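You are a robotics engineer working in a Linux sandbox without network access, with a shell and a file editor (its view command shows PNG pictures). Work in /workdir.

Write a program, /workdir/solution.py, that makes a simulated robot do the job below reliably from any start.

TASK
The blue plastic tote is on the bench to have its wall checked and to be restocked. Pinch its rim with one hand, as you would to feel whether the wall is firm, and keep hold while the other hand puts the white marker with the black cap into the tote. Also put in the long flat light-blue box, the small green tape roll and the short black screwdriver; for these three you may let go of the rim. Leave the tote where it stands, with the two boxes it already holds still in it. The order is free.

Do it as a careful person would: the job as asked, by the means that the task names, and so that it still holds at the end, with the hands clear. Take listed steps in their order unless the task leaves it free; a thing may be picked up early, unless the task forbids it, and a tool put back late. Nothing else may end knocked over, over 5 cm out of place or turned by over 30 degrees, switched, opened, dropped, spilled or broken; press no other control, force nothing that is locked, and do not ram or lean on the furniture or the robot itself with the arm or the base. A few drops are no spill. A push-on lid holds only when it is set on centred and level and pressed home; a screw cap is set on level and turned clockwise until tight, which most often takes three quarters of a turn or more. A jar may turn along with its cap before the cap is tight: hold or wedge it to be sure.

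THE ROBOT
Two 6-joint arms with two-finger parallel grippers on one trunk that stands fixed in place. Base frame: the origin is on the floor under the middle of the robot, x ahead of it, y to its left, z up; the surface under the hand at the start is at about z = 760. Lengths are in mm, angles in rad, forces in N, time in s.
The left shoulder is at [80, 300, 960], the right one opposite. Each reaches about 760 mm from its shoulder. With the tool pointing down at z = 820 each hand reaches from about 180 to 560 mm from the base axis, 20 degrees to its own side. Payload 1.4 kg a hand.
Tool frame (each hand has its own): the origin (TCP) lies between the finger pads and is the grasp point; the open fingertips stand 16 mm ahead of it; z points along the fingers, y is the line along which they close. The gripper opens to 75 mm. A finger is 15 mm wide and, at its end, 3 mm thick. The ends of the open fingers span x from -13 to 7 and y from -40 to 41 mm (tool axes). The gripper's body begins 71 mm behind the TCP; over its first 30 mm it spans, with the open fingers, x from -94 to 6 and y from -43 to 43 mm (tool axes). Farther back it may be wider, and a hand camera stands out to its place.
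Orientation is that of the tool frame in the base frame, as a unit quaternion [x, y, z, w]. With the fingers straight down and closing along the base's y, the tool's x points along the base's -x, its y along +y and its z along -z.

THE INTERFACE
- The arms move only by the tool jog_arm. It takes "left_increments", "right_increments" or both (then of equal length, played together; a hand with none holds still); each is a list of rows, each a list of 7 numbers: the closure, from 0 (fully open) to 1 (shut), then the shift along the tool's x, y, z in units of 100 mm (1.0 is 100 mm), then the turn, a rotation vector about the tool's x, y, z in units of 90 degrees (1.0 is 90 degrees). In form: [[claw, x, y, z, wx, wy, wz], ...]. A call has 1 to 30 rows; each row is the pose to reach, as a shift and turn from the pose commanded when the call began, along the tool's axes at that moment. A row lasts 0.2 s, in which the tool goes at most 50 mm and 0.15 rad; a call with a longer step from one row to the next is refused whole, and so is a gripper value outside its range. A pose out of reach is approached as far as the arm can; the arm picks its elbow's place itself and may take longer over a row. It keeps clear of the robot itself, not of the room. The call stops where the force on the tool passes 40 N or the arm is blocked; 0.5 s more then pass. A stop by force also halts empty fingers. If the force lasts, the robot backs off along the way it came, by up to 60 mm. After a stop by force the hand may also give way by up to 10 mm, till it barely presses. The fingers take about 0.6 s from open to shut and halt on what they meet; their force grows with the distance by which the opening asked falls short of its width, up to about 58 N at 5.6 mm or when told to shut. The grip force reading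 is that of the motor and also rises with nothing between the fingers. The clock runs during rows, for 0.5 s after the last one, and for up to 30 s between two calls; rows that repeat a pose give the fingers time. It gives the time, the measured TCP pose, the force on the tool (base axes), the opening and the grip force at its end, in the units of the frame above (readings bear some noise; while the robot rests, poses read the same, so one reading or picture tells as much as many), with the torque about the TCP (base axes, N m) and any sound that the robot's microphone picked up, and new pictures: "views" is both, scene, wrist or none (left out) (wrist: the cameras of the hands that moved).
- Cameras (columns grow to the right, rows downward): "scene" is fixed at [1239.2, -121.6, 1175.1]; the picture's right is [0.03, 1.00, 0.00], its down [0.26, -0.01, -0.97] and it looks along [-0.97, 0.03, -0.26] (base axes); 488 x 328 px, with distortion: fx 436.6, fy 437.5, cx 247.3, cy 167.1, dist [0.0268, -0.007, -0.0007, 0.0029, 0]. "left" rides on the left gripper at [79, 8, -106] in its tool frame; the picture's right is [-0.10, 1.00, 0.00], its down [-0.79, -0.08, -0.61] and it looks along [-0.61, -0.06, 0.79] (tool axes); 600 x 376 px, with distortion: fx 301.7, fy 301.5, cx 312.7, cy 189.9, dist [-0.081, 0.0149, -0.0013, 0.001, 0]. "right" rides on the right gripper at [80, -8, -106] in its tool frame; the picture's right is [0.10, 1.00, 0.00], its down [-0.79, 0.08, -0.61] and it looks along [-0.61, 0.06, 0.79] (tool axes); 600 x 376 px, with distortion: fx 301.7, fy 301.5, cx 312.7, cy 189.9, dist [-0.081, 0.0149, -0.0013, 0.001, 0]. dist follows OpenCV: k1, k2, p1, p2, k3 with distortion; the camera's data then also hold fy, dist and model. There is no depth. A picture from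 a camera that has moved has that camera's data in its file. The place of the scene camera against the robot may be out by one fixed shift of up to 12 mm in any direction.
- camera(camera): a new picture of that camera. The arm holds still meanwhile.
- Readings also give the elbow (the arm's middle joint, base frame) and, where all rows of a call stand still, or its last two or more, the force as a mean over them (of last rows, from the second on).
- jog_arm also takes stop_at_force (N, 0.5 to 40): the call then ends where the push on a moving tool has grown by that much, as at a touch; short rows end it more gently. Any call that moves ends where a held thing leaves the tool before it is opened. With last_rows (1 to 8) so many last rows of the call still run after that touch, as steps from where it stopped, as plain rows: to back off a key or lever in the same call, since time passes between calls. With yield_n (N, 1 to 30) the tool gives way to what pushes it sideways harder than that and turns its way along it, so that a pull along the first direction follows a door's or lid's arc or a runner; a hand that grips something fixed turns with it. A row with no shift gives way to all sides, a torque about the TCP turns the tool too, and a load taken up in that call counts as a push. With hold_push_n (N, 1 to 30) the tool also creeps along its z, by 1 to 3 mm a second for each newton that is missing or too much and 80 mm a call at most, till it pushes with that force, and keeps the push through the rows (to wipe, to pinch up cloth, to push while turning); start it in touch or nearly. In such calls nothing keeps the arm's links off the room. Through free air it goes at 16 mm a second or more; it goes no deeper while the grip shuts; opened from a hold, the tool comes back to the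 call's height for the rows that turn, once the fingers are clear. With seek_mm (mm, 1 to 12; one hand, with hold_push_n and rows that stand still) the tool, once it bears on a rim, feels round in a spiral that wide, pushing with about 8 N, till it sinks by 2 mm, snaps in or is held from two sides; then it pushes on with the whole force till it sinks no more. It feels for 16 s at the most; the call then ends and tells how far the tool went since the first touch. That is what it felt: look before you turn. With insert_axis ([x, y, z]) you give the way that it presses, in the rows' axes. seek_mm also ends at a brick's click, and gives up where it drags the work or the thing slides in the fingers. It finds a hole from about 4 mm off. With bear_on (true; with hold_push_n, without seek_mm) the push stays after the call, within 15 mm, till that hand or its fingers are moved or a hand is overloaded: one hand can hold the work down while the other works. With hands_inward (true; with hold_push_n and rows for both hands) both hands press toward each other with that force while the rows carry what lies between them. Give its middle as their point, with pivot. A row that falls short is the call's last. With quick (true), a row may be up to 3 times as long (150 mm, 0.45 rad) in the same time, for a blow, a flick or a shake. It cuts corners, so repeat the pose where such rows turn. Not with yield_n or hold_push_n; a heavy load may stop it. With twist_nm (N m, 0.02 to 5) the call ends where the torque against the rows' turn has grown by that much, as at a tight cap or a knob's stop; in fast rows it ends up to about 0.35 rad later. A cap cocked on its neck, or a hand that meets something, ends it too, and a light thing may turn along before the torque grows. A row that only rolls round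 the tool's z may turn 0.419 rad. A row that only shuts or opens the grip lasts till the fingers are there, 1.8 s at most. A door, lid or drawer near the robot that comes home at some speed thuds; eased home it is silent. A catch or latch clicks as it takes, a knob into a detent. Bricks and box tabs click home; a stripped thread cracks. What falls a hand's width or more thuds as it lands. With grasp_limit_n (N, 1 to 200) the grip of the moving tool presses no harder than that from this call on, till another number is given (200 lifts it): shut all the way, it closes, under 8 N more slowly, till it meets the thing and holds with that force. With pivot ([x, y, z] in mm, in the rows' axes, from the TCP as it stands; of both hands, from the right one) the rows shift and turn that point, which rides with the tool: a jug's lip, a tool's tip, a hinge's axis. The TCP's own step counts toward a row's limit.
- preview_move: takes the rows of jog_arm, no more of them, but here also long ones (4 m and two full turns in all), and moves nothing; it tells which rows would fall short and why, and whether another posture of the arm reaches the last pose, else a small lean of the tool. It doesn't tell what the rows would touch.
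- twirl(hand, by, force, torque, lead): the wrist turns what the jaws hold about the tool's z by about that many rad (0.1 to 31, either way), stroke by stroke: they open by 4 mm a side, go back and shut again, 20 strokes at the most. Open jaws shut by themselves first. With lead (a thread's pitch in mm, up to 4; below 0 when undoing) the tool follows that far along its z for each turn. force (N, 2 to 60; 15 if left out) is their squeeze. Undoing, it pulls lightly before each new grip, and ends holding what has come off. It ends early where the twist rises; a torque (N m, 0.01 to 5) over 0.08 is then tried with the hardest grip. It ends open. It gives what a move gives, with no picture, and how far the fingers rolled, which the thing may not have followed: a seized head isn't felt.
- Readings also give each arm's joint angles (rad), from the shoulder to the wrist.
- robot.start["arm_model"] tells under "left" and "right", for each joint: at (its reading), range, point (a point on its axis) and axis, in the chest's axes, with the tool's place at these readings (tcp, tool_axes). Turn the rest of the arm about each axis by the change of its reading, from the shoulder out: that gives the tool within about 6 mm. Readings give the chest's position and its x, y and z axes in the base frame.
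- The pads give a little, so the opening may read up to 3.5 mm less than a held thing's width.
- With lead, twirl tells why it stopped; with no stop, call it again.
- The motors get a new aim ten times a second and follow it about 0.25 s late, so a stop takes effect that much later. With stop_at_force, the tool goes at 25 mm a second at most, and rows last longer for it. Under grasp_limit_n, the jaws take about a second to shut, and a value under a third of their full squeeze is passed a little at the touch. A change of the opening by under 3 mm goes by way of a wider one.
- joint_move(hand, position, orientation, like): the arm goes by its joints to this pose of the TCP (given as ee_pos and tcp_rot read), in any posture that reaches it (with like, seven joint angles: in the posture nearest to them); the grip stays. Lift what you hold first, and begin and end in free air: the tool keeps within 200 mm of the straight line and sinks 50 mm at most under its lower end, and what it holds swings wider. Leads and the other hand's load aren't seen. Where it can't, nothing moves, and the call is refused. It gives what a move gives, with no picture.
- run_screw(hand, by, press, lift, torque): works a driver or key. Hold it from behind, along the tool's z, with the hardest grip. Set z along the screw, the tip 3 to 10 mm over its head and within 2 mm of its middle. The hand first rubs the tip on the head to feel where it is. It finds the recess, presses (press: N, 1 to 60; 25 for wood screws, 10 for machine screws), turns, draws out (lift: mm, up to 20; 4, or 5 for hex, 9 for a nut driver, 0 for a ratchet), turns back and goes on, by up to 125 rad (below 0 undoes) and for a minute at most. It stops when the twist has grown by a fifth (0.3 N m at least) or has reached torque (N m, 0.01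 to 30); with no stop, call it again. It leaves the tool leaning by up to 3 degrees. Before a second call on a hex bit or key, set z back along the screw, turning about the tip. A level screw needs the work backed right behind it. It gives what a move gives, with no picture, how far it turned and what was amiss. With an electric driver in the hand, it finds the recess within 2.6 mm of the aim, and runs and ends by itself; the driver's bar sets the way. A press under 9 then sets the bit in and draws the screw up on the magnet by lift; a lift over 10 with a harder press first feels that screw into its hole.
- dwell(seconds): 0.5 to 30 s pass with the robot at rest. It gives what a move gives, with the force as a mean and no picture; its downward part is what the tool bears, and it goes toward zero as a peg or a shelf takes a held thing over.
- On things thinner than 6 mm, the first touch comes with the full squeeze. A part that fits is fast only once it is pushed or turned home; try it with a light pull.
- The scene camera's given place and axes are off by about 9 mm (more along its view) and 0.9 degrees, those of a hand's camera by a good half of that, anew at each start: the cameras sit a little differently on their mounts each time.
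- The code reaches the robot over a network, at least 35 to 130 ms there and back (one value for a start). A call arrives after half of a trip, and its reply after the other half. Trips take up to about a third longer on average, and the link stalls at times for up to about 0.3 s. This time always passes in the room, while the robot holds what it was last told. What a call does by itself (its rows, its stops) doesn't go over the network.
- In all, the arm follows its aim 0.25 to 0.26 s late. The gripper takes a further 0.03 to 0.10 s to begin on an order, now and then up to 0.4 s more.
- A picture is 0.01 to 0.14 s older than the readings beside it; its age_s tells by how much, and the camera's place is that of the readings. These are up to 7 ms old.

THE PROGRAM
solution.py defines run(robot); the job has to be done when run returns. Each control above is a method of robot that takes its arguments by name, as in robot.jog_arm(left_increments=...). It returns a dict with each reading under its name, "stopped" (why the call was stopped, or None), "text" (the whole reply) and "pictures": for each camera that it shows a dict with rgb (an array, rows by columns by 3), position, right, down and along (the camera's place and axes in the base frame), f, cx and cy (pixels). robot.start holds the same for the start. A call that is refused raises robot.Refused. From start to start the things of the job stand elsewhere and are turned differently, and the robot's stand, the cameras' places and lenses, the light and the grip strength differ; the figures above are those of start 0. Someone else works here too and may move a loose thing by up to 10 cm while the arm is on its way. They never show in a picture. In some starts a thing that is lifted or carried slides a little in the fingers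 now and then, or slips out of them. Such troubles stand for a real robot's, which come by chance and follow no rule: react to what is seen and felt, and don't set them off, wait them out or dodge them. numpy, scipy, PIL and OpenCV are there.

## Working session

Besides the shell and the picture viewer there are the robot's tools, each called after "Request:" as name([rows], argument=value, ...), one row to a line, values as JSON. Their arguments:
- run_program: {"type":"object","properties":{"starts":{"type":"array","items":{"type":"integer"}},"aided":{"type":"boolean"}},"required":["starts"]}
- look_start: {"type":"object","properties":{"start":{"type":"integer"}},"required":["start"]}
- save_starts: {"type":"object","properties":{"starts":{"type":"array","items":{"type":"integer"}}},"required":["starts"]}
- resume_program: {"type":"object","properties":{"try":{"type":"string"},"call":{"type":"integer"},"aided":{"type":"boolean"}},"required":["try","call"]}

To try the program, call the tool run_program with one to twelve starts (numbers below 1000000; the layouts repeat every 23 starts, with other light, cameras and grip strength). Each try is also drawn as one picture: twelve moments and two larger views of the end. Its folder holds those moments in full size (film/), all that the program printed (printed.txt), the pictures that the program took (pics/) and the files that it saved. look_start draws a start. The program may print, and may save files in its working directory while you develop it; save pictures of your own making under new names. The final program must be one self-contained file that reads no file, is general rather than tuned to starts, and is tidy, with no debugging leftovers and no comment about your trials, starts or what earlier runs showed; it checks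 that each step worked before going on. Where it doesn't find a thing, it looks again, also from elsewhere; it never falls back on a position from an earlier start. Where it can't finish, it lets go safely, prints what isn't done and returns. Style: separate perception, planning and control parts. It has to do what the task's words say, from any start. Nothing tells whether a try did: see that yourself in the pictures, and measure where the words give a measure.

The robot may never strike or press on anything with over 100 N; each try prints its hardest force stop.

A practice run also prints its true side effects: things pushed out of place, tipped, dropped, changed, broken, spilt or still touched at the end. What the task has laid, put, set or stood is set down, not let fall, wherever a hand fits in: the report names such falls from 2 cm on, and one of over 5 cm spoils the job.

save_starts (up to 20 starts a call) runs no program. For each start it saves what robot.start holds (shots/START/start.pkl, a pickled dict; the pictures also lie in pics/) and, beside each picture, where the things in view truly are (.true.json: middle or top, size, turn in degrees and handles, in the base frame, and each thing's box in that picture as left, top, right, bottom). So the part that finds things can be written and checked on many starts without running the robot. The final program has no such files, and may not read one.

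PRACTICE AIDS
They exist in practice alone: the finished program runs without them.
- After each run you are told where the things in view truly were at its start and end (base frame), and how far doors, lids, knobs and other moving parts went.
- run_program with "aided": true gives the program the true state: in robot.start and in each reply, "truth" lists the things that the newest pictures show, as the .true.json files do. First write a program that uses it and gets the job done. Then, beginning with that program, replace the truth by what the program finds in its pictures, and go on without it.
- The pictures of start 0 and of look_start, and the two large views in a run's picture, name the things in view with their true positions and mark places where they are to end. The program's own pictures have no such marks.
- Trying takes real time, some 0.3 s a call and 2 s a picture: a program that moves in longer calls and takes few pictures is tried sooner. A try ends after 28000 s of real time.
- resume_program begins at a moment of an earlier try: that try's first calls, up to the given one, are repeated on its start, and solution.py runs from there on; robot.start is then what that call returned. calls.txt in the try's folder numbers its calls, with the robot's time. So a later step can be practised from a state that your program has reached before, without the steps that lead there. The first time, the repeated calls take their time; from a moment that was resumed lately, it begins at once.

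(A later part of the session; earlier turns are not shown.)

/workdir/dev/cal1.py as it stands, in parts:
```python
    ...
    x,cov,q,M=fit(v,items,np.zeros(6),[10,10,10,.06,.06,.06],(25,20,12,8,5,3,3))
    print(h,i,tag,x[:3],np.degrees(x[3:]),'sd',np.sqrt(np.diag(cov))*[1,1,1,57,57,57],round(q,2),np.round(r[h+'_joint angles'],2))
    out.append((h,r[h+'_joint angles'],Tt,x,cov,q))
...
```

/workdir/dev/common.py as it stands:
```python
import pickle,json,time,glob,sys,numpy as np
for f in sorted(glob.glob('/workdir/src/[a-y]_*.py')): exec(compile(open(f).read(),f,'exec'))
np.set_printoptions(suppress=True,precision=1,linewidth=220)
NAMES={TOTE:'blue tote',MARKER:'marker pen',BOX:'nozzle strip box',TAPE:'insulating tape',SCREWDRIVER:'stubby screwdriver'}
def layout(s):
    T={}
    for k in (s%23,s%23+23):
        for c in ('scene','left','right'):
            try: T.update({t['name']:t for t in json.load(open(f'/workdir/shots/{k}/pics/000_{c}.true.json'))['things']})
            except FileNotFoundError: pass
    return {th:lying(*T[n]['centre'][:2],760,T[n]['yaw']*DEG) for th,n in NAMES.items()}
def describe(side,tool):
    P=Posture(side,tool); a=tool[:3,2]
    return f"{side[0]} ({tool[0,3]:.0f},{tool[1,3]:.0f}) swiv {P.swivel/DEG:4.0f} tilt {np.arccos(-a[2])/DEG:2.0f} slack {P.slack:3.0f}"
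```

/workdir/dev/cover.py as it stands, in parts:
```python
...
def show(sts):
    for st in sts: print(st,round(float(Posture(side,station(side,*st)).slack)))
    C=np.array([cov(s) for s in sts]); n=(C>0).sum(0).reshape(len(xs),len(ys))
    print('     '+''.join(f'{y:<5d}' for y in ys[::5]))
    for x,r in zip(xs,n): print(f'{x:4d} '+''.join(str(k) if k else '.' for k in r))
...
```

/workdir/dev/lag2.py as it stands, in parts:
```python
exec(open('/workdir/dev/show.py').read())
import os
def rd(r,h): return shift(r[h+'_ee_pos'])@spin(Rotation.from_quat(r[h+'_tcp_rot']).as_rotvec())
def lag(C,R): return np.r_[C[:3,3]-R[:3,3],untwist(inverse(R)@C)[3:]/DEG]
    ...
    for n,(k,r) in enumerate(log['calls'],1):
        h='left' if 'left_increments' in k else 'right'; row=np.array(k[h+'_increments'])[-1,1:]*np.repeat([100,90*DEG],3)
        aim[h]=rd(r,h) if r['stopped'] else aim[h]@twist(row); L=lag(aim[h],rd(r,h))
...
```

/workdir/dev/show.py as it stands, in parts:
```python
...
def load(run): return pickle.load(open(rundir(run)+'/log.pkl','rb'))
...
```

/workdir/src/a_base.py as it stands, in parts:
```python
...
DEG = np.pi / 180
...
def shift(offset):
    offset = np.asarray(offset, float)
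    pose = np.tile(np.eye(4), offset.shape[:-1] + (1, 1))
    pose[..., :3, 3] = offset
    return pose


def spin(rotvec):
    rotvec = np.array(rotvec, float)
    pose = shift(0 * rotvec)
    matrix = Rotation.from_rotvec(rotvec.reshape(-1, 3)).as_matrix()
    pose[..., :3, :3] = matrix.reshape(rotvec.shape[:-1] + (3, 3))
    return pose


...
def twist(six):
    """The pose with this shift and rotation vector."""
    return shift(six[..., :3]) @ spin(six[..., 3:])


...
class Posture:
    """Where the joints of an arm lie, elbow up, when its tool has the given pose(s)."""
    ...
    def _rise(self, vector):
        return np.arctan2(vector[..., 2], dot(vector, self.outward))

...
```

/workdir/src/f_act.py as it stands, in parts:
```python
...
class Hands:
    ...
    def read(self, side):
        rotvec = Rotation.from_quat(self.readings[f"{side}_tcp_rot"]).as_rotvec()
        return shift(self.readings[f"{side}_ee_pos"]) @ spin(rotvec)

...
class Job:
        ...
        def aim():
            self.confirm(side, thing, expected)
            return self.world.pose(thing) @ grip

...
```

View /workdir/runs/010_start111/film.png

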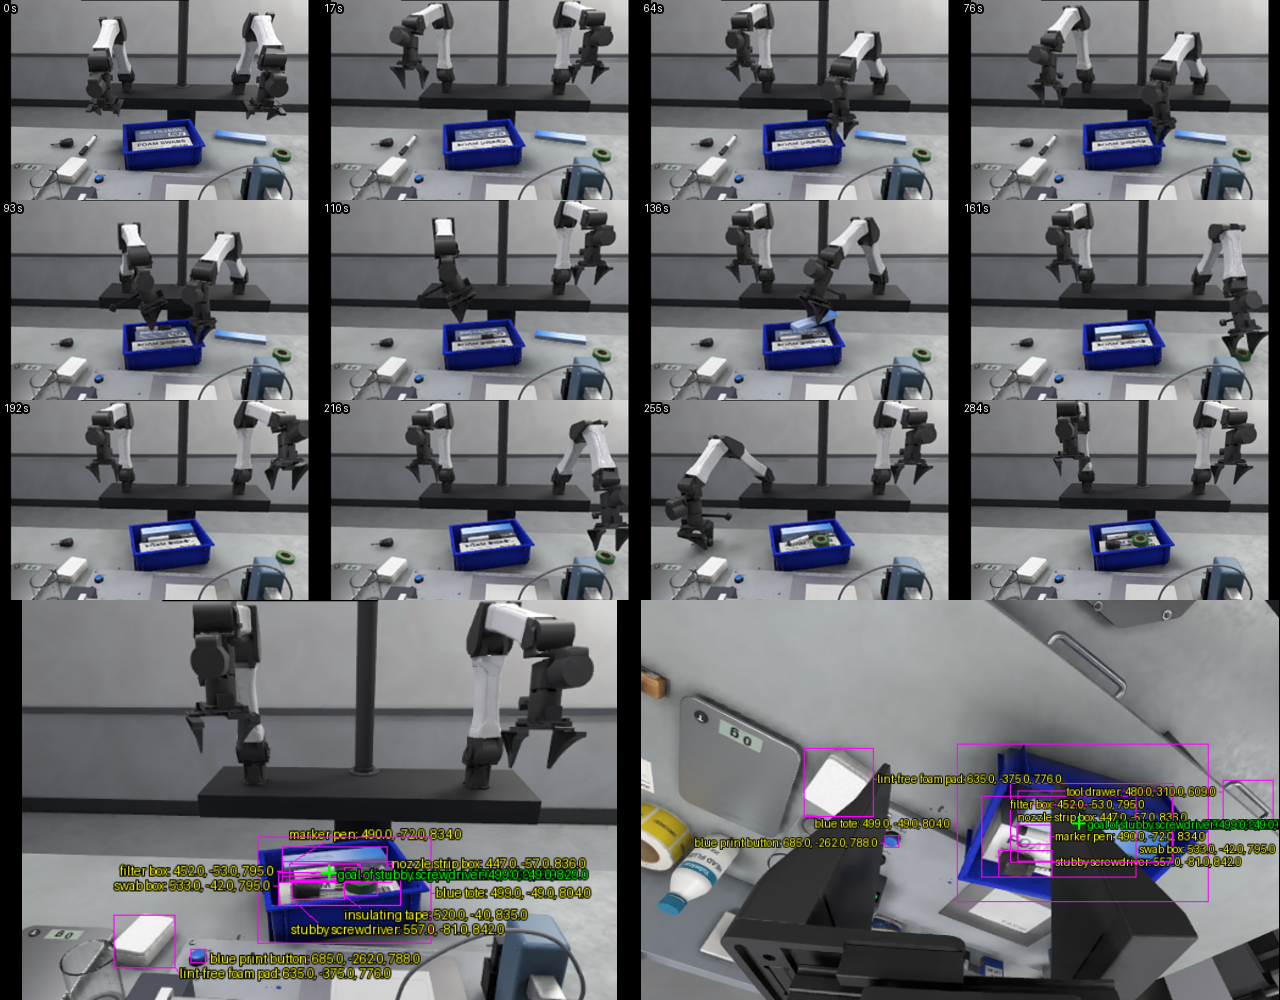

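```bash
cd /workdir && cat > dev/t3.py <<'EOF'
exec(open('/workdir/dev/show.py').read())
np.set_printoptions(precision=2)
def rd(r,h): return shift(r[h+'_ee_pos'])@spin(Rotation.from_quat(r[h+'_tcp_rot']).as_rotvec())
log=load('10.111'); h='right'; aim=rd(log['calls'][0][1],h)
def ang(T):
    P=Posture(h,T); hang=np.cross(P.across,P.nose)
    return np.array([np.pi/2-P._rise(P.elbow-P.shoulder),P._rise(P.elbow-P.shoulder)-P._rise(P.knuckle-P.elbow)-13.75*DEG,P._rise(P.knuckle-P.elbow)-P._rise(hang)-13.75*DEG,P.swivel,P.reach_slack])
for n,(k,r) in enumerate(log['calls'],1):
    if h+'_increments' in k:
        row=np.array(k[h+'_increments'])[-1,1:]*np.repeat([100,90*DEG],3); aim=aim@twist(row)
        if n>158: print(n,'cmd',ang(aim),'read',ang(rd(r,h)),np.array(r[h+'_joint angles'])[[1,3,4,6]],row[3:]/DEG,r[h+'_wrist_torque'])
EOF
python dev/t3.py
```

```text
159 cmd [ 0.68  0.76  1.09 -1.04 51.56] read [ 0.69  0.79  1.07 -1.04 53.34] [0.69 1.27 1.07 1.04] [-0.   -0.01 -0.  ] [-0.02, -0.09, -0.05]
160 cmd [ 0.67  0.71  1.15 -1.04 44.78] read [ 0.69  0.73  1.13 -1.04 46.82] [0.69 1.22 1.13 1.04] [-0.   -0.01 -0.  ] [-0.01, -0.02, -0.05]
161 cmd [ 0.84  0.44  1.21  0.41 29.44] read [ 0.84  0.44  1.21  0.41 29.79] [ 0.83  0.93  1.2  -0.41] [  -6.19   -3.47 -118.66] [0.01, -0.05, -0.08]
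162 cmd [ 0.89  0.38  1.13  1.41 24.38] read [ 0.88  0.39  1.13  1.41 25.17] [ 0.88  0.87  1.13 -1.41] [ -3.55 -12.96 -70.12] [-0.03, -0.07, 0.01]
163 cmd [ 0.89  0.38  1.13  1.41 24.38] read [ 0.88  0.39  1.13  1.41 25.1 ] [ 0.88  0.87  1.13 -1.41] [0. 0. 0.] [-0.01, -0.04, 0.0]
164 cmd [ 0.99  0.24  1.17  1.41 14.93] read [ 0.98  0.28  1.16  1.41 17.35] [ 0.98  0.76  1.16 -1.41] [-0.88 -1.84 -2.69] [-0.04, -0.09, 0.01]
165 cmd [ 1.    0.25  1.15  1.41 15.43] read [ 1.    0.24  1.17  1.41 14.54] [ 1.    0.72  1.16 -1.41] [ 0.48 -0.06  0.13] [-0.03, -0.08, -0.08]
166 cmd [ 0.98  0.37  1.05  1.41 23.85] read [ 0.98  0.34  1.09  1.41 21.6 ] [ 0.98  0.82  1.09 -1.41] [-0.11 -0.05  0.1 ] [-0.07, 0.2, -0.05]
167 cmd [ 0.99  0.41  1.    1.4  27.24] read [ 0.97  0.41  0.98  1.41 26.88] [ 0.96  0.89  0.98 -1.41] [ 0.05 -0.01  0.16] [-0.06, -0.12, 0.02]
168 cmd [ 1.01  0.39  1.05  1.4  25.65] read [ 0.98  0.4   1.02  1.41 26.37] [ 0.98  0.88  1.02 -1.41] [-3.    0.44  0.39] [-0.08, 0.02, -0.03]
169 cmd [ 1.01  0.39  1.05  1.4  25.65] read [ 0.99  0.4   1.02  1.41 25.79] [ 0.98  0.88  1.01 -1.41] [0. 0. 0.] [-0.04, 0.04, 0.0]
170 cmd [ 1.02  0.23  1.2   1.4  14.31] read [ 0.99  0.27  1.18  1.41 16.58] [ 0.99  0.75  1.18 -1.41] [ 0.01  0.   -0.  ] [-0.05, -0.09, 0.0]
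171 cmd [ 1.09 -0.1   1.46  1.4   1.31] read [ 1.02 -0.01  1.24  1.41  3.39] [ 1.02  0.47  1.24 -1.41] [ 0.01  0.   -0.  ] [0.49, -1.17, 0.02]
172 cmd [ 1.01  0.02  1.58  1.45 -5.37] read [1.   0.11 1.23 1.45 7.94] [ 0.99  0.6   1.23 -1.45] [-8.8   1.62  1.01] [0.76, -1.89, -0.02]
173 cmd [ 1.01  0.02  1.58  1.45 -5.37] read [0.99 0.11 1.29 1.45 8.04] [ 0.99  0.6   1.29 -1.45] [0. 0. 0.] [0.61, -1.49, -0.04]
174 cmd [  1.11  -0.24   1.74   1.45 -23.46] read [0.99 0.12 1.29 1.45 8.28] [ 0.99  0.6   1.29 -1.45] [ 0.01  0.   -0.  ] [0.61, -1.51, -0.02]
175 cmd [ -0.01   0.85   1.71   0.17 -19.73] read [0.15 0.9  1.48 0.38 6.72] [ 0.15  1.38  1.48 -0.38] [ 12.79   4.83 103.86] [0.06, -0.39, 0.01]
```

```bash
cd /workdir; wc -l src/*.py; cat build.sh; cat src/a_base.py src/b_things.py
```

```text
  233 src/a_base.py
  149 src/b_things.py
  235 src/c_see.py
  220 src/d_world.py
  260 src/e_plan.py
  412 src/f_act.py
   81 src/z_dev.py
 1590 total
#!/bin/bash
# build.sh final | dev | cheat
cd /workdir
cat src/[a-y]_*.py > solution.py
if [ "$1" = dev ]; then echo "CHEAT=False" >> solution.py; cat src/z_dev.py >> solution.py; fi
if [ "$1" = cheat ]; then echo "CHEAT=True" >> solution.py; cat src/z_dev.py >> solution.py; fi
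python -c "import solution" && wc -l solution.py
"""Restock the blue tote.

One hand pinches the tote's rim while the other lays the marker inside; then the long box,
the tape roll and the screwdriver are laid beside it, on the two boxes that the tote holds.

Parts: geometry, models, perception, planning, control. Lengths are in mm and angles in rad.
A pose is a 4 x 4 matrix; most helpers also take stacks of poses.
"""
from dataclasses import dataclass
from itertools import product
from typing import Callable, NamedTuple

import cv2
import numpy as np
from scipy.spatial.distance import cdist
from scipy.spatial.transform import Rotation

# ======================================================================================
# Geometry
# ======================================================================================

X, Y, Z = np.eye(3)
DEG = np.pi / 180
DOWN = np.diag([-1.0, 1.0, -1.0, 1.0])


def shift(offset):
    offset = np.asarray(offset, float)
    pose = np.tile(np.eye(4), offset.shape[:-1] + (1, 1))
    pose[..., :3, 3] = offset
    return pose


def spin(rotvec):
    rotvec = np.array(rotvec, float)
    pose = shift(0 * rotvec)
    matrix = Rotation.from_rotvec(rotvec.reshape(-1, 3)).as_matrix()
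    pose[..., :3, :3] = matrix.reshape(rotvec.shape[:-1] + (3, 3))
    return pose


def turn(axis, angle):
    return spin(np.multiply.outer(angle, axis))


def twist(six):
    """The pose with this shift and rotation vector."""
    return shift(six[..., :3]) @ spin(six[..., 3:])


def untwist(pose):
    rotvec = Rotation.from_matrix(pose[..., :3, :3].reshape(-1, 3, 3)).as_rotvec()
    return np.concatenate([place_of(pose), rotvec.reshape(pose.shape[:-2] + (3,))], -1)


def inverse(pose):
    return np.linalg.inv(pose)


def place_of(pose):
    return pose[..., :3, 3]


def apply(pose, points):
    return points @ np.swapaxes(pose[..., :3, :3], -1, -2) + pose[..., None, :3, 3]


def lying(x, y, z, yaw):
    """The pose of something level."""
    return shift(np.stack(np.broadcast_arrays(x, y, z), -1)) @ turn(Z, yaw)


def yaw_of(pose):
    return np.arctan2(pose[..., 1, 0], pose[..., 0, 0])


def raised(pose, height):
    return shift(np.multiply.outer(height, Z)) @ pose


def at_height(pose, z):
    return raised(pose, z - pose[..., 2, 3])


def apart(a, b):
    """Distance and angle between two poses."""
    six = untwist(inverse(a) @ b)
    return norm(six[..., :3]), norm(six[..., 3:])


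def norm(vector):
    return np.linalg.norm(vector, axis=-1)


def unit(vector):
    return vector / (norm(vector)[..., None] + 1e-12)


def dot(a, b):
    return np.sum(a * b, -1)


def ramp(value, low, high):
    return np.clip((value - low) / (high - low), 0, 1)


def grid(*axes):
    """Every combination of the given values, one a row."""
    return np.array(list(product(*axes)), float)


def circle(radius, heights, count=48):
    return np.array([(radius * np.cos(a), radius * np.sin(a), z)
                     for z in heights for a in np.arange(count) * 2 * np.pi / count])


def lathe(profile, axis_height, slope=0.0):
    """Points on a turned shape along x; the profile lists (x, radius)."""
    return np.array([(x, y, axis_height + slope * x + z)
                     for x, radius in profile for y, z, _ in circle(radius, [0], 24)])


def tagged(points, value):
    """The points with one more column: a radius, or an expected colour value."""
    return np.c_[points, np.full(len(points), float(value))]


def moved(pose, spheres):
    centres = apply(pose, spheres[..., :3])
    return np.concatenate([centres, np.broadcast_to(spheres[..., 3:], centres[..., :1].shape)], -1)


# ======================================================================================
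# Models: the robot
# ======================================================================================

SIDES = {"left": 1, "right": -1}
OTHER = {"left": "right", "right": "left"}
FULL_GAP = 75.0
FINGERTIP = 16.0
CAMERA_MOUNTS = {
    "left": shift([79.4, 7.7, -105.5]) @ spin(np.array([-28.44, -31.37, 91.78]) * DEG),
    "right": shift([79.6, -7.9, -105.3]) @ spin(np.array([-30.57, -27.72, 81.09]) * DEG),
}
# Cross-sections of a finger from its tip back: z, x of its back edge, thickness.
FINGER_SECTIONS = [(16, -4, 2.5), (-11.5, -32, 7.9), (-42, -74, 20.8), (-49, -94, 24.5),
                   (-66, -94, 25)]
FINGER_FRONT = 7.0


def finger_piece(index, gap, sign):
    """Corners of the piece of one finger between two of its cross-sections."""
    return np.vstack([grid([back, FINGER_FRONT], [gap / 2, gap / 2 + thickness], [z])
                      for z, back, thickness in FINGER_SECTIONS[index:index + 2]]) * [1, sign, 1]


def fingertips(gap):
    return np.vstack([finger_piece(0, gap, sign)[:4] for sign in (-1, 1)])


def finger_spheres(gap):
    rows = [(14, 2, (5, -2)), (2, 3, (4, -5, -14)), (-11, 4.5, (3, -12, -28)),
            (-26, 7.5, (0, -21, -42)), (-42, 11, (-3, -35, -66)), (-57, 13, (-5, -44, -83))]
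    return np.vstack([tagged(grid(xs, [gap / 2 + r, -gap / 2 - r], [z]), r) for z, r, xs in rows])


PALM_SPHERES = np.vstack([tagged(grid([-8, -44, -80], [-36, 0, 36], [-73]), 17),
                          [(-44, 0, -110, 32), (-44, 0, -166, 34), (88, 0, -118, 27),
                           (40, 0, -115, 20)]])


class Posture:
    """Where the joints of an arm lie, elbow up, when its tool has the given pose(s)."""

    UPPER_ARM, FOREARM, WRIST_LINK = 264.0, 252.0, 74.0
    WRIST_IN_TOOL = np.array([[-44.0, 0.0, -166.3]])
    BEAM = np.array([160.0, 910.0])         # front and top of the trunk's beam
    COLUMN = np.array([55.0, 1020.0])       # radius and top of the arm's foot

    def __init__(self, side, tool):
        self.tool = tool
        self.base = np.array([60.0, 300.0 * SIDES[side], 960.0])
        self.wrist = apply(tool, self.WRIST_IN_TOOL)[..., 0, :]
        self.outward = unit((self.wrist - self.base) * [1, 1, 0])
        self.across = np.cross(Z, self.outward)
        self.along = tool[..., :3, 2]
        hanging = unit(self.along - dot(self.along, self.across)[..., None] * self.across)
        self.nose = np.cross(hanging, self.across)
        self.shoulder = self.base + 20 * self.outward
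        self.knuckle = self.wrist - self.WRIST_LINK * hanging
        span = norm(self.knuckle - self.shoulder)
        cosine = (self.UPPER_ARM ** 2 + span ** 2 - self.FOREARM ** 2) / (2 * self.UPPER_ARM * span)
        rise = self._rise(self.knuckle - self.shoulder) + np.arccos(np.clip(cosine, -1, 1))
        self.elbow = self.shoulder + self.UPPER_ARM * (np.cos(rise)[..., None] * self.outward
                                                       + np.sin(rise)[..., None] * Z)
        bend = self._rise(self.knuckle - self.elbow) - self._rise(hanging) - 13.75 * DEG
        back = -tool[..., :3, 0]
        self.swivel = np.arctan2(dot(np.cross(back, self.nose), self.along), dot(back, self.nose))
        self.heading = np.arctan2(self.outward[..., 1], self.outward[..., 0]) + self.swivel
        # What is left before a joint's limit or the robot's body, in mm or the like.
        self.reach_slack = np.min([self.UPPER_ARM + self.FOREARM - span,
                                   2 * (88 - np.abs(bend) / DEG), self._room_from_body()], 0)
        self.slack = np.minimum(self.reach_slack, 2 * (118 - np.abs(self.swivel) / DEG))

    def _room_from_body(self):
        palm = apply(self.tool, PALM_SPHERES[:, :3])
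        radial = np.stack([norm((palm - self.base)[..., :2]), palm[..., 2]], -1)
        room = np.minimum(norm(np.maximum(palm[..., ::2] - self.BEAM, 0)),
                          norm(np.maximum(radial - self.COLUMN, 0)))
        return (room - PALM_SPHERES[:, 3]).min(-1)

    def _rise(self, vector):
        return np.arctan2(vector[..., 2], dot(vector, self.outward))

    def nudged(self, angles):
        """The tool's pose after small turns of the six joints."""
        joints = [(Z, self.base), (self.across, self.shoulder), (self.across, self.elbow),
                  (self.across, self.knuckle), (self.nose, self.wrist), (self.along, self.wrist)]
        tcp = place_of(self.tool)
        turns = [angles[..., i, None] * axis for i, (axis, _) in enumerate(joints)]
        step = sum(np.cross(w, tcp - point) for w, (_, point) in zip(turns, joints))
        return shift(tcp + step) @ spin(sum(turns)) @ shift(-tcp) @ self.tool

    def spheres(self, gap):
        """Spheres round the hand and the forearm."""
        links = [self.wrist + 60 * self.nose]
        links += [self.knuckle + (self.elbow - self.knuckle) * t for t in np.linspace(0, 1, 5)]
        links = np.stack(links, -2)
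        links = np.concatenate([links, np.full(links[..., :1].shape, 40.0)], -1)
        hand = moved(self.tool, np.vstack([finger_spheres(gap), PALM_SPHERES]))
        return np.concatenate([hand, links], -2)


# ======================================================================================
# Models: the things
# Each has its origin on the surface that it lies on and its x along its length.
# ======================================================================================

TABLE_Z = 760.0
RIM_OUTER, RIM_INNER = np.array([104.0, 142.0]), np.array([92.0, 130.0])
RIM_HEIGHT, RIM_WIDTH = 88.0, 12.0
STOCK_HEIGHT = 66.0     # the tops of the two boxes in the tote; their joint runs along its y
STOCK_Z = TABLE_Z + STOCK_HEIGHT
LENGTHWISE = (90 * DEG, -90 * DEG)


# Colour cues, from colours in which the bench is (1, 1, 1).
def blueness(c):
    return ramp((c[..., 2] - np.maximum(c[..., 0], c[..., 1])) / (c[..., 2] + 0.05), 0.2, 0.5)


def greenness(c):
    return ramp((c[..., 1] - np.maximum(c[..., 0], c[..., 2])) / (c[..., 1] + 0.05), 0.05, 0.3)


def not_green(c):
    return -greenness(c)


def brightness(c):
    return 2 * c.mean(-1)


def darkness(c):
    return -np.log(c.max(-1) + 0.05)


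def sky_blueness(c):
    return 2 * (c[..., 2] + np.minimum(c[..., 2], c[..., 1]) - c[..., 0])


class Part(NamedTuple):
    """A convex piece: the cue is higher inside its outline. Without a cue it only hides others."""
    points: np.ndarray
    cue: Callable = None
    hidden_by: tuple = ()
    roughness: float = 0.3      # how far the true outline may be from the model's
    contrast: float = 0.0       # the least by which the cue falls across the outline
    excuse: float = -np.inf     # the outline may be lost in shade, where the cue beyond is under this


@dataclass(frozen=True, eq=False)
class Thing:
    name: str
    parts: list
    cue: Callable
    probes: np.ndarray          # points on and round it, each with the cue expected there
    search_yaws: np.ndarray
    spheres: np.ndarray = None
    width: float = 0.0          # between the fingers
    opening: float = FULL_GAP   # of the fingers before they close on it
    grip_height: float = 0.0
    grip_places: tuple = (0,)
    round: bool = False
    max_roll: float = 8 * DEG   # about its length, when it is set down
    spot_yaws: tuple = tuple(np.arange(0, 360, 30) * DEG)

    @property
    def points(self):
        return np.vstack([part.points for part in self.parts])

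    @property
    def length(self):
        return 2 * norm(self.points[:, :2]).max()

    @property
    def height(self):
        return self.points[:, 2].max()


def _frame(half_x, half_y, z, step):
    xs = np.linspace(-half_x, half_x, int(2 * half_x / step) + 2)
    ys = np.linspace(-half_y, half_y, int(2 * half_y / step) + 2)
    return np.vstack([grid(xs, [-half_y, half_y], [z]), grid([-half_x, half_x], ys[1:-1], [z])])


TOTE = Thing(
    "blue tote",
    parts=[Part(grid([-104, 104], [-142, 142], [84, 88]), blueness, (1,), contrast=0.4),
           Part(grid([-95, 95], [-133, 133], [0, 84]), blueness, (0,), 1.0, 0.4, excuse=0.6)],
    cue=blueness,
    probes=np.vstack([tagged(_frame(97, 135, 88, 45), 1), tagged(_frame(113, 151, 88, 70), 0.1),
                      tagged(_frame(60, 75, 66, 70), 0)]),
    search_yaws=np.arange(0, 180, 4) * DEG)

MARKER = Thing(
    "marker",
    parts=[Part(lathe([(20, 9), (67.5, 8.5)], 9), darkness, (2,), 0.8),
           Part(lathe([(-67.5, 8), (-61, 8)], 9), darkness, (2,)),
           Part(lathe([(-61, 8.5), (20, 8.5)], 9), brightness, (0, 1))],
    cue=brightness,
    probes=np.vstack([tagged(grid([-65, 30, 37, 44, 51, 58], [0], [9]), 0.7),
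                      tagged(grid([-50, -40, -12, -3, 6], [0], [9]), 2.7),
                      tagged(grid([-45, 0, 30, 55], [-20, 20], [9]), 1.8),
                      tagged(grid([-80, 80], [0], [9]), 1.8)]),
    search_yaws=np.arange(0, 360, 6) * DEG,
    spheres=tagged(grid(np.linspace(-59, 59, 7), [0], [9]), 9),
    width=17, opening=42, grip_height=9, grip_places=(0, -20, 10), max_roll=24 * DEG,
    spot_yaws=LENGTHWISE)

BOX = Thing(
    "light-blue box",
    parts=[Part(grid([-102.5, 102.5], [-23, 23], [20]), sky_blueness),
           Part(grid([-102.5, 102.5], [-23, 23], [0, 20]), sky_blueness, (0,), excuse=2.5)],
    cue=sky_blueness,
    probes=np.vstack([tagged(grid([-92, -62, -32], [-14, 14], [20]), 2.8),
                      tagged(grid([0, 32, 62, 92], [-14, 14], [20]), 3.2),
                      tagged(_frame(114, 34, 20, 36), 1.8)]),
    search_yaws=np.arange(0, 360, 6) * DEG,
    spheres=tagged(grid(np.linspace(-92, 92, 8), [-12, 12], [10]), 12),
    width=46, opening=66, grip_height=10, grip_places=(0, -25, 25), spot_yaws=LENGTHWISE)

TAPE = Thing(
    "tape roll",
    parts=[Part(circle(31, [0, 19]), greenness), Part(circle(20, [19]), not_green)],
    cue=greenness,
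    probes=np.vstack([tagged(circle(26, [19], 12), 1), tagged(circle(10, [19], 4), 0),
                      tagged(circle(43, [10], 12), 0)]),
    search_yaws=np.zeros(1),
    spheres=tagged(circle(21, [10], 10), 10.5),
    width=62, grip_height=10, round=True)

SCREWDRIVER = Thing(
    "screwdriver",
    parts=[Part(lathe([(-47.5, 10), (-44, 16), (-36, 17.5), (-22, 17), (-7, 13.3)], 13.5, -0.07),
                darkness, (1,), 0.8),
           Part(lathe([(-3, 13.3), (1, 13.3), (3, 11.3)], 13.5, -0.07), darkness, (0,), 0.6),
           Part(lathe([(31, 2.7), (43, 2.7), (47.5, 1)], 13.5, -0.07), darkness, (0, 1), 0.4)],
    cue=darkness,
    probes=np.vstack([tagged(grid([-39, -28, -17, -6], [-8, 8], [15]), 1.0),
                      tagged(grid([35, 41], [0], [11]), 0.8),
                      tagged(grid([-38, -10], [-27, 27], [15]), 0.1),
                      tagged(grid([16, 36], [-12, 12], [11]), 0.1),
                      tagged(grid([-59, 56], [-6, 6], [13]), 0.1)]),
    search_yaws=np.arange(0, 360, 10) * DEG,
    spheres=np.vstack([tagged(grid([-32, -12], [0], [16]), 18),
                       tagged(grid([15, 30, 44], [0], [11]), 4)]),
    width=35, opening=60, grip_height=15.5, grip_places=(-27,), max_roll=24 * DEG)

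GOODS = (MARKER, BOX, TAPE, SCREWDRIVER)
```

```bash
cd /workdir; cat src/c_see.py
```

```text
# ======================================================================================
# Perception
# ======================================================================================

def sample(image, pixels):
    pixels = np.clip(pixels, -1e4, 1e4).astype(np.float32)
    return cv2.remap(image, pixels[..., 0], pixels[..., 1], cv2.INTER_LINEAR)


class View:
    """A wrist picture, scaled so that the bench is white, with a mask of its usable pixels."""

    def __init__(self, picture, bench_colour):
        self.picture = picture
        self.focus = picture["f"]
        self.image = picture["rgb"].astype(np.float32) / np.float32(bench_colour)
        self.usable = np.zeros(self.image.shape[:2], np.float32)
        self.usable[2:-2, 2:-2] = 1

    def project(self, points):
        """Pixels of points given in the camera's frame."""
        p = self.picture
        depth = np.maximum(points[..., 2], 1)
        x, y = points[..., 0] / depth, points[..., 1] / depth
        r = x * x + y * y
        k1, k2, p1, p2, k3 = p["dist"]
        gain = 1 + r * (k1 + r * (k2 + r * k3))
        return np.stack([p["f"] * (x * gain + 2 * p1 * x * y + p2 * (r + 2 * x * x)) + p["cx"],
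                         p["fy"] * (y * gain + p1 * (r + 2 * y * y) + 2 * p2 * x * y) + p["cy"]], -1)

    def sees(self, pixels):
        return sample(self.usable, pixels) > 0.99

    def outline(self, pose, points, step=4):
        """Points along the outline of a convex piece, their pixels and outward normals."""
        seen = apply(pose, points)
        flat = seen[:, :2] / np.maximum(seen[:, 2:], 10) * self.focus
        ring = cv2.convexHull(flat.astype(np.float32), returnPoints=False)[:, 0]
        ring = np.r_[ring, ring[0]]
        length = np.r_[0, np.cumsum(np.clip(norm(np.diff(flat[ring], axis=0)), 1e-6, 900))]
        stations = np.arange(step / 2, max(length[-1], step), step)
        k = np.minimum(np.searchsorted(length, stations), len(ring) - 1) - 1
        edge = points[ring[k + 1]] - points[ring[k]]
        on_model = points[ring[k]] + edge * ((stations - length[k]) / np.diff(length)[k])[:, None]
        pixels = self.project(apply(pose, on_model))
        tangent = unit(self.project(apply(pose, on_model + 0.1 * unit(edge))) - pixels)
        return on_model, pixels, np.c_[tangent[:, 1], -tangent[:, 0]]

    def silhouette(self, pose, points, margin):
        mask = np.zeros(self.usable.shape, np.uint8)
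        polygon = np.clip(self.outline(pose, points, 12)[1], -3000, 3000).round().astype(np.int32)
        cv2.fillPoly(mask, [polygon], 1)
        cv2.polylines(mask, [polygon], True, 1, 2 * margin + 1)
        return mask > 0

    def cover(self, thing, pose, margin):
        return np.any([self.silhouette(pose, part.points, margin) for part in thing.parts], 0)

    def hide_gripper(self, tool, gap):
        """Mask the camera's own hand; `tool` is its pose in the camera's frame."""
        pieces = [finger_piece(i, gap, sign) for i in range(4) for sign in (-1, 1)]
        for points in pieces + [grid([-94, 7], [-52, 52], [-63, -82])]:
            self.usable[self.silhouette(tool, points, 4)] = 0

    def hide_spheres(self, spheres):
        for sphere in spheres[spheres[:, 2] > 1.5 * spheres[:, 3] + 0.3 * norm(spheres[:, :2])]:
            size = 1.2 * self.focus * sphere[3] * norm(sphere[:3]) / sphere[2] ** 2
            cv2.circle(self.usable, self.project(sphere[:3]).round().astype(int).tolist(),
                       int(size) + 3, 0, -1)

    def edges(self, pixels, normals, part, reach):
        """Along each normal, the best edge across which the cue falls: offset and strength."""
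        offsets = np.arange(-reach - 3, reach + 3.01, 0.5)
        line = pixels[:, None] + normals[:, None] * offsets[:, None]
        aside = normals[:, None, ::-1] * [-1, 1]
        colours = sum(sample(self.image, line + k * aside) for k in (-1, 0, 1)) / 3
        usable, value, offsets = self.sees(line), part.cue(colours), offsets[6:-6]
        slope = norm(colours[:, 8:-4] - colours[:, 4:-8])
        fall = ramp(value[:, :-12] - value[:, 12:], part.contrast, 1) * (usable[:, :-12] & usable[:, 12:])
        peak = np.zeros(slope.shape, bool)
        peak[:, 1:-1] = (slope[:, 1:-1] >= slope[:, 2:]) & (slope[:, 1:-1] > slope[:, :-2])
        score = np.sqrt(slope) * fall * peak * np.exp(-0.5 * (offsets / reach) ** 2)
        rows, best = np.arange(len(score)), np.clip(score.argmax(1), 1, len(offsets) - 2)
        before, at, after = (slope[rows, best + k] for k in (-1, 0, 1))
        fraction = np.clip(0.5 * (before - after) / np.minimum(before - 2 * at + after, -1e-6), -1, 1)
        return offsets[best] + 0.5 * fraction, ramp(score[rows, best], 0.02, 0.2)

    def trace(self, pose, parts, reach):
        """Match the outlines of a model's parts to edges in the picture."""
        rows, total = [np.zeros((0, 10))], 0
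        eye = place_of(inverse(pose))
        for index, part in enumerate(parts):
            if part.cue is None:
                continue
            on_model, pixels, normals = self.outline(pose, part.points)
            keep = apply(pose, on_model)[:, 2] > 20
            for other in (parts[i] for i in part.hidden_by):
                if other.cue in (part.cue, None) or not _in_front(part.points, other.points, eye):
                    keep &= ~_covered(apply(pose, on_model), apply(pose, other.points),
                                      1.5 / self.focus)
            total += keep.sum()
            keep &= self.sees(np.stack([pixels - 5 * normals, pixels + 5 * normals])).all(0)
            if keep.any():
                on_model, pixels, normals = on_model[keep], pixels[keep], normals[keep]
                offset, strength = self.edges(pixels, normals, part, reach)
                found = pixels + normals * offset[:, None]
                due = part.cue(sample(self.image, (pixels + 5 * normals)[None])[0]) > part.excuse
                rows.append(tagged(np.c_[on_model, found, normals, strength, due], index))
        rows = np.vstack(rows)
        return Trace(rows[:, :3], rows[:, 3:5], rows[:, 5:7], rows[:, 7], rows[:, 8] > 0,
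                     rows[:, 9].astype(int), len(rows) / max(total, 1))


class Trace(NamedTuple):
    on_model: np.ndarray
    found: np.ndarray       # pixels of the edges
    normals: np.ndarray
    strength: np.ndarray
    due: np.ndarray         # whether there ought to be an edge
    part: np.ndarray
    in_view: float


def _in_front(points, neighbour, eye):
    """Whether the eye is on this piece's side of the joint with its neighbour."""
    toward = neighbour.mean(0) - points.mean(0)
    return eye @ toward < (points @ toward).max()


def _covered(points, cover, margin):
    """Which points fall within the outline of the convex `cover`, as the camera sees them."""
    points, cover = (p[:, :2] / np.maximum(p[:, 2:], 10) for p in (points, cover))
    ring = cover[cv2.convexHull(cover.astype(np.float32), returnPoints=False)[:, 0]]
    outward = unit((np.roll(ring, -1, 0) - ring)[:, ::-1] * [1, -1])
    return (points @ outward.T - dot(ring, outward) < margin).all(1)


class Fit(NamedTuple):
    pose: np.ndarray        # of the model, in the camera's frame
    offset: np.ndarray      # twist from that pose to where the edges alone would put it
    spread: np.ndarray      # covariance of that twist
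    support: float          # share of the visible outline that lies on an edge
    weakest: float          # the same, for the worst of the model's four sides
    in_view: float          # share of the outline that is visible

    @property
    def merit(self):
        return self.support * np.sqrt(self.weakest) * ramp(self.in_view, 0, 0.8)


def fit_outline(view, parts, guess, leeway, reach):
    """Move a model from the guessed pose, within the leeway, onto its edges in the picture.

    Besides the pose, each part may swell a little: for blur, and for the model's roughness.
    """
    leeway = np.asarray(leeway, float)
    steps = twist(np.vstack([np.zeros(6), np.diag(leeway * 1e-3)]))
    roughness = np.array([part.roughness for part in parts])
    pose, swell = guess, np.zeros(len(parts))
    for span in np.geomspace(max(reach, 3), 3, 5):
        trace = view.trace(pose, parts, span)
        if len(trace.found) < 8:
            return Fit(pose, np.zeros(6), np.eye(6), 0.0, 0.0, 0.0)
        slack = roughness[trace.part] * view.focus / apply(pose, trace.on_model)[:, 2]
        swell_slopes = np.eye(len(parts))[:, trace.part] * np.hypot(0.5, slack)
        noise = np.hypot(0.9, slack)
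        for scale in span / np.array([2, 3, 4]):
            misses = dot(view.project(apply(pose @ steps, trace.on_model)) - trace.found, trace.normals)
            miss = misses[0] + swell @ swell_slopes
            slopes = np.vstack([(misses[1:] - misses[0]) * 1e3, swell_slopes])
            weights = trace.strength / (1 + (miss / np.maximum(scale, noise)) ** 2) ** 2 / noise ** 2
            curvature, pull = slopes * weights / 2 @ slopes.T, slopes * weights / 2 @ miss
            strain = np.r_[untwist(inverse(guess) @ pose) / leeway, swell]
            step = -np.linalg.solve(curvature + np.eye(len(pull)), pull + strain)
            pose, swell = pose @ twist(step[:6] * leeway), swell + step[6:]
    # The same once more with next to no leeway prior, so that the filter gets the edges' word alone.
    prior = np.r_[np.full(6, 0.01), np.ones(len(parts))]
    spread = np.linalg.inv(curvature + np.diag(prior))
    offset = -spread @ (pull + np.r_[np.zeros(6), strain[6:]]) - step
    on_edge = (np.abs(miss) < 1.5 * noise) & (trace.strength > 0.2)
    amiss = ~on_edge & trace.due
    side = np.round(np.arctan2(slopes[1] / leeway[1], slopes[0] / leeway[0]) / (90 * DEG)) % 4
    weakest = min(1 - amiss[side == k].sum() / ((on_edge | amiss)[side == k].sum() + 2) for k in range(4))
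    return Fit(pose, offset[:6] * leeway, spread[:6, :6] * np.outer(leeway, leeway),
               on_edge.sum() / ((on_edge | amiss).sum() + 1), weakest, trace.in_view)


def likeness(view, thing, pose):
    """How well the colours on and round a thing at this pose agree with its own; 1 at best."""
    pixels = view.project(apply(pose, thing.probes[:, :3]))[None]
    seen, expected = view.sees(pixels)[0], thing.probes[:, 3]
    found = np.clip(thing.cue(sample(view.image, pixels))[0], expected.min(), expected.max())
    error = (found - expected) / np.ptp(expected)
    groups = [seen & (expected == value) for value in set(expected)]
    return min([np.mean(1 / (1 + (3 * error[group]) ** 2)) for group in groups if group.any()], default=0)


def search(view, camera, thing, level, area, step=4.0):
    """Likely poses of a thing lying at the given height within (x0, x1, y0, y1), best first.

    For each place and yaw, the cue at the thing's probes is correlated with what is expected.
    """
    pad = int(norm(thing.probes[:, :2]).max() / step) + 2
    xs, ys = (np.arange(low - pad * step, high + pad * step, step)
              for low, high in (area[:2], area[2:]))
    rows, cols = len(xs) - 2 * pad, len(ys) - 2 * pad
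    cue, layers = thing.cue(view.image), {}
    for z in set(thing.probes[:, 2]):
        points = apply(inverse(camera), np.stack(np.broadcast_arrays(xs[:, None], ys, level + z), -1))
        pixels = view.project(points)
        seen = (view.sees(pixels) & (points[..., 2] > 20)).astype(np.float32)
        value = sample(cue, pixels) * seen
        layers[z] = np.stack([seen, value, value * value])
    floor = np.float32(0.1 * thing.probes[:, 3].var())
    scores = []
    for yaw in thing.search_yaws:
        cells = np.round(apply(turn(Z, yaw), thing.probes[:, :3])[:, :2] / step).astype(int) + pad
        sums = {value: np.zeros((3, rows, cols), np.float32) for value in thing.probes[:, 3].tolist()}
        for (i, j), (z, value) in zip(cells, thing.probes[:, 2:].tolist()):
            sums[value] += layers[z][:, i:i + rows, j:j + cols]
        count, total, square = sum(sums.values())
        count = np.maximum(count, 1)
        mean, expected = total / count, sum(v * s[0] for v, s in sums.items()) / count
        joint = sum(v * s[1] for v, s in sums.items()) / count - mean * expected
        expected_spread = sum(v * v * s[0] for v, s in sums.items()) / count - expected ** 2
        score = joint / np.sqrt((expected_spread + floor) * (square / count - mean ** 2 + floor))
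        scores.append(score * ramp(count / len(thing.probes), 0.0, 0.7))
    scores, found = np.array(scores), []
    while len(found) < 4 and scores.max() > 0.45:
        k, i, j = np.unravel_index(scores.argmax(), scores.shape)
        found.append(lying(xs[i + pad], ys[j + pad], level, thing.search_yaws[k]))
        scores[:, max(i - 6, 0):i + 7, max(j - 6, 0):j + 7] = 0
    return found
```

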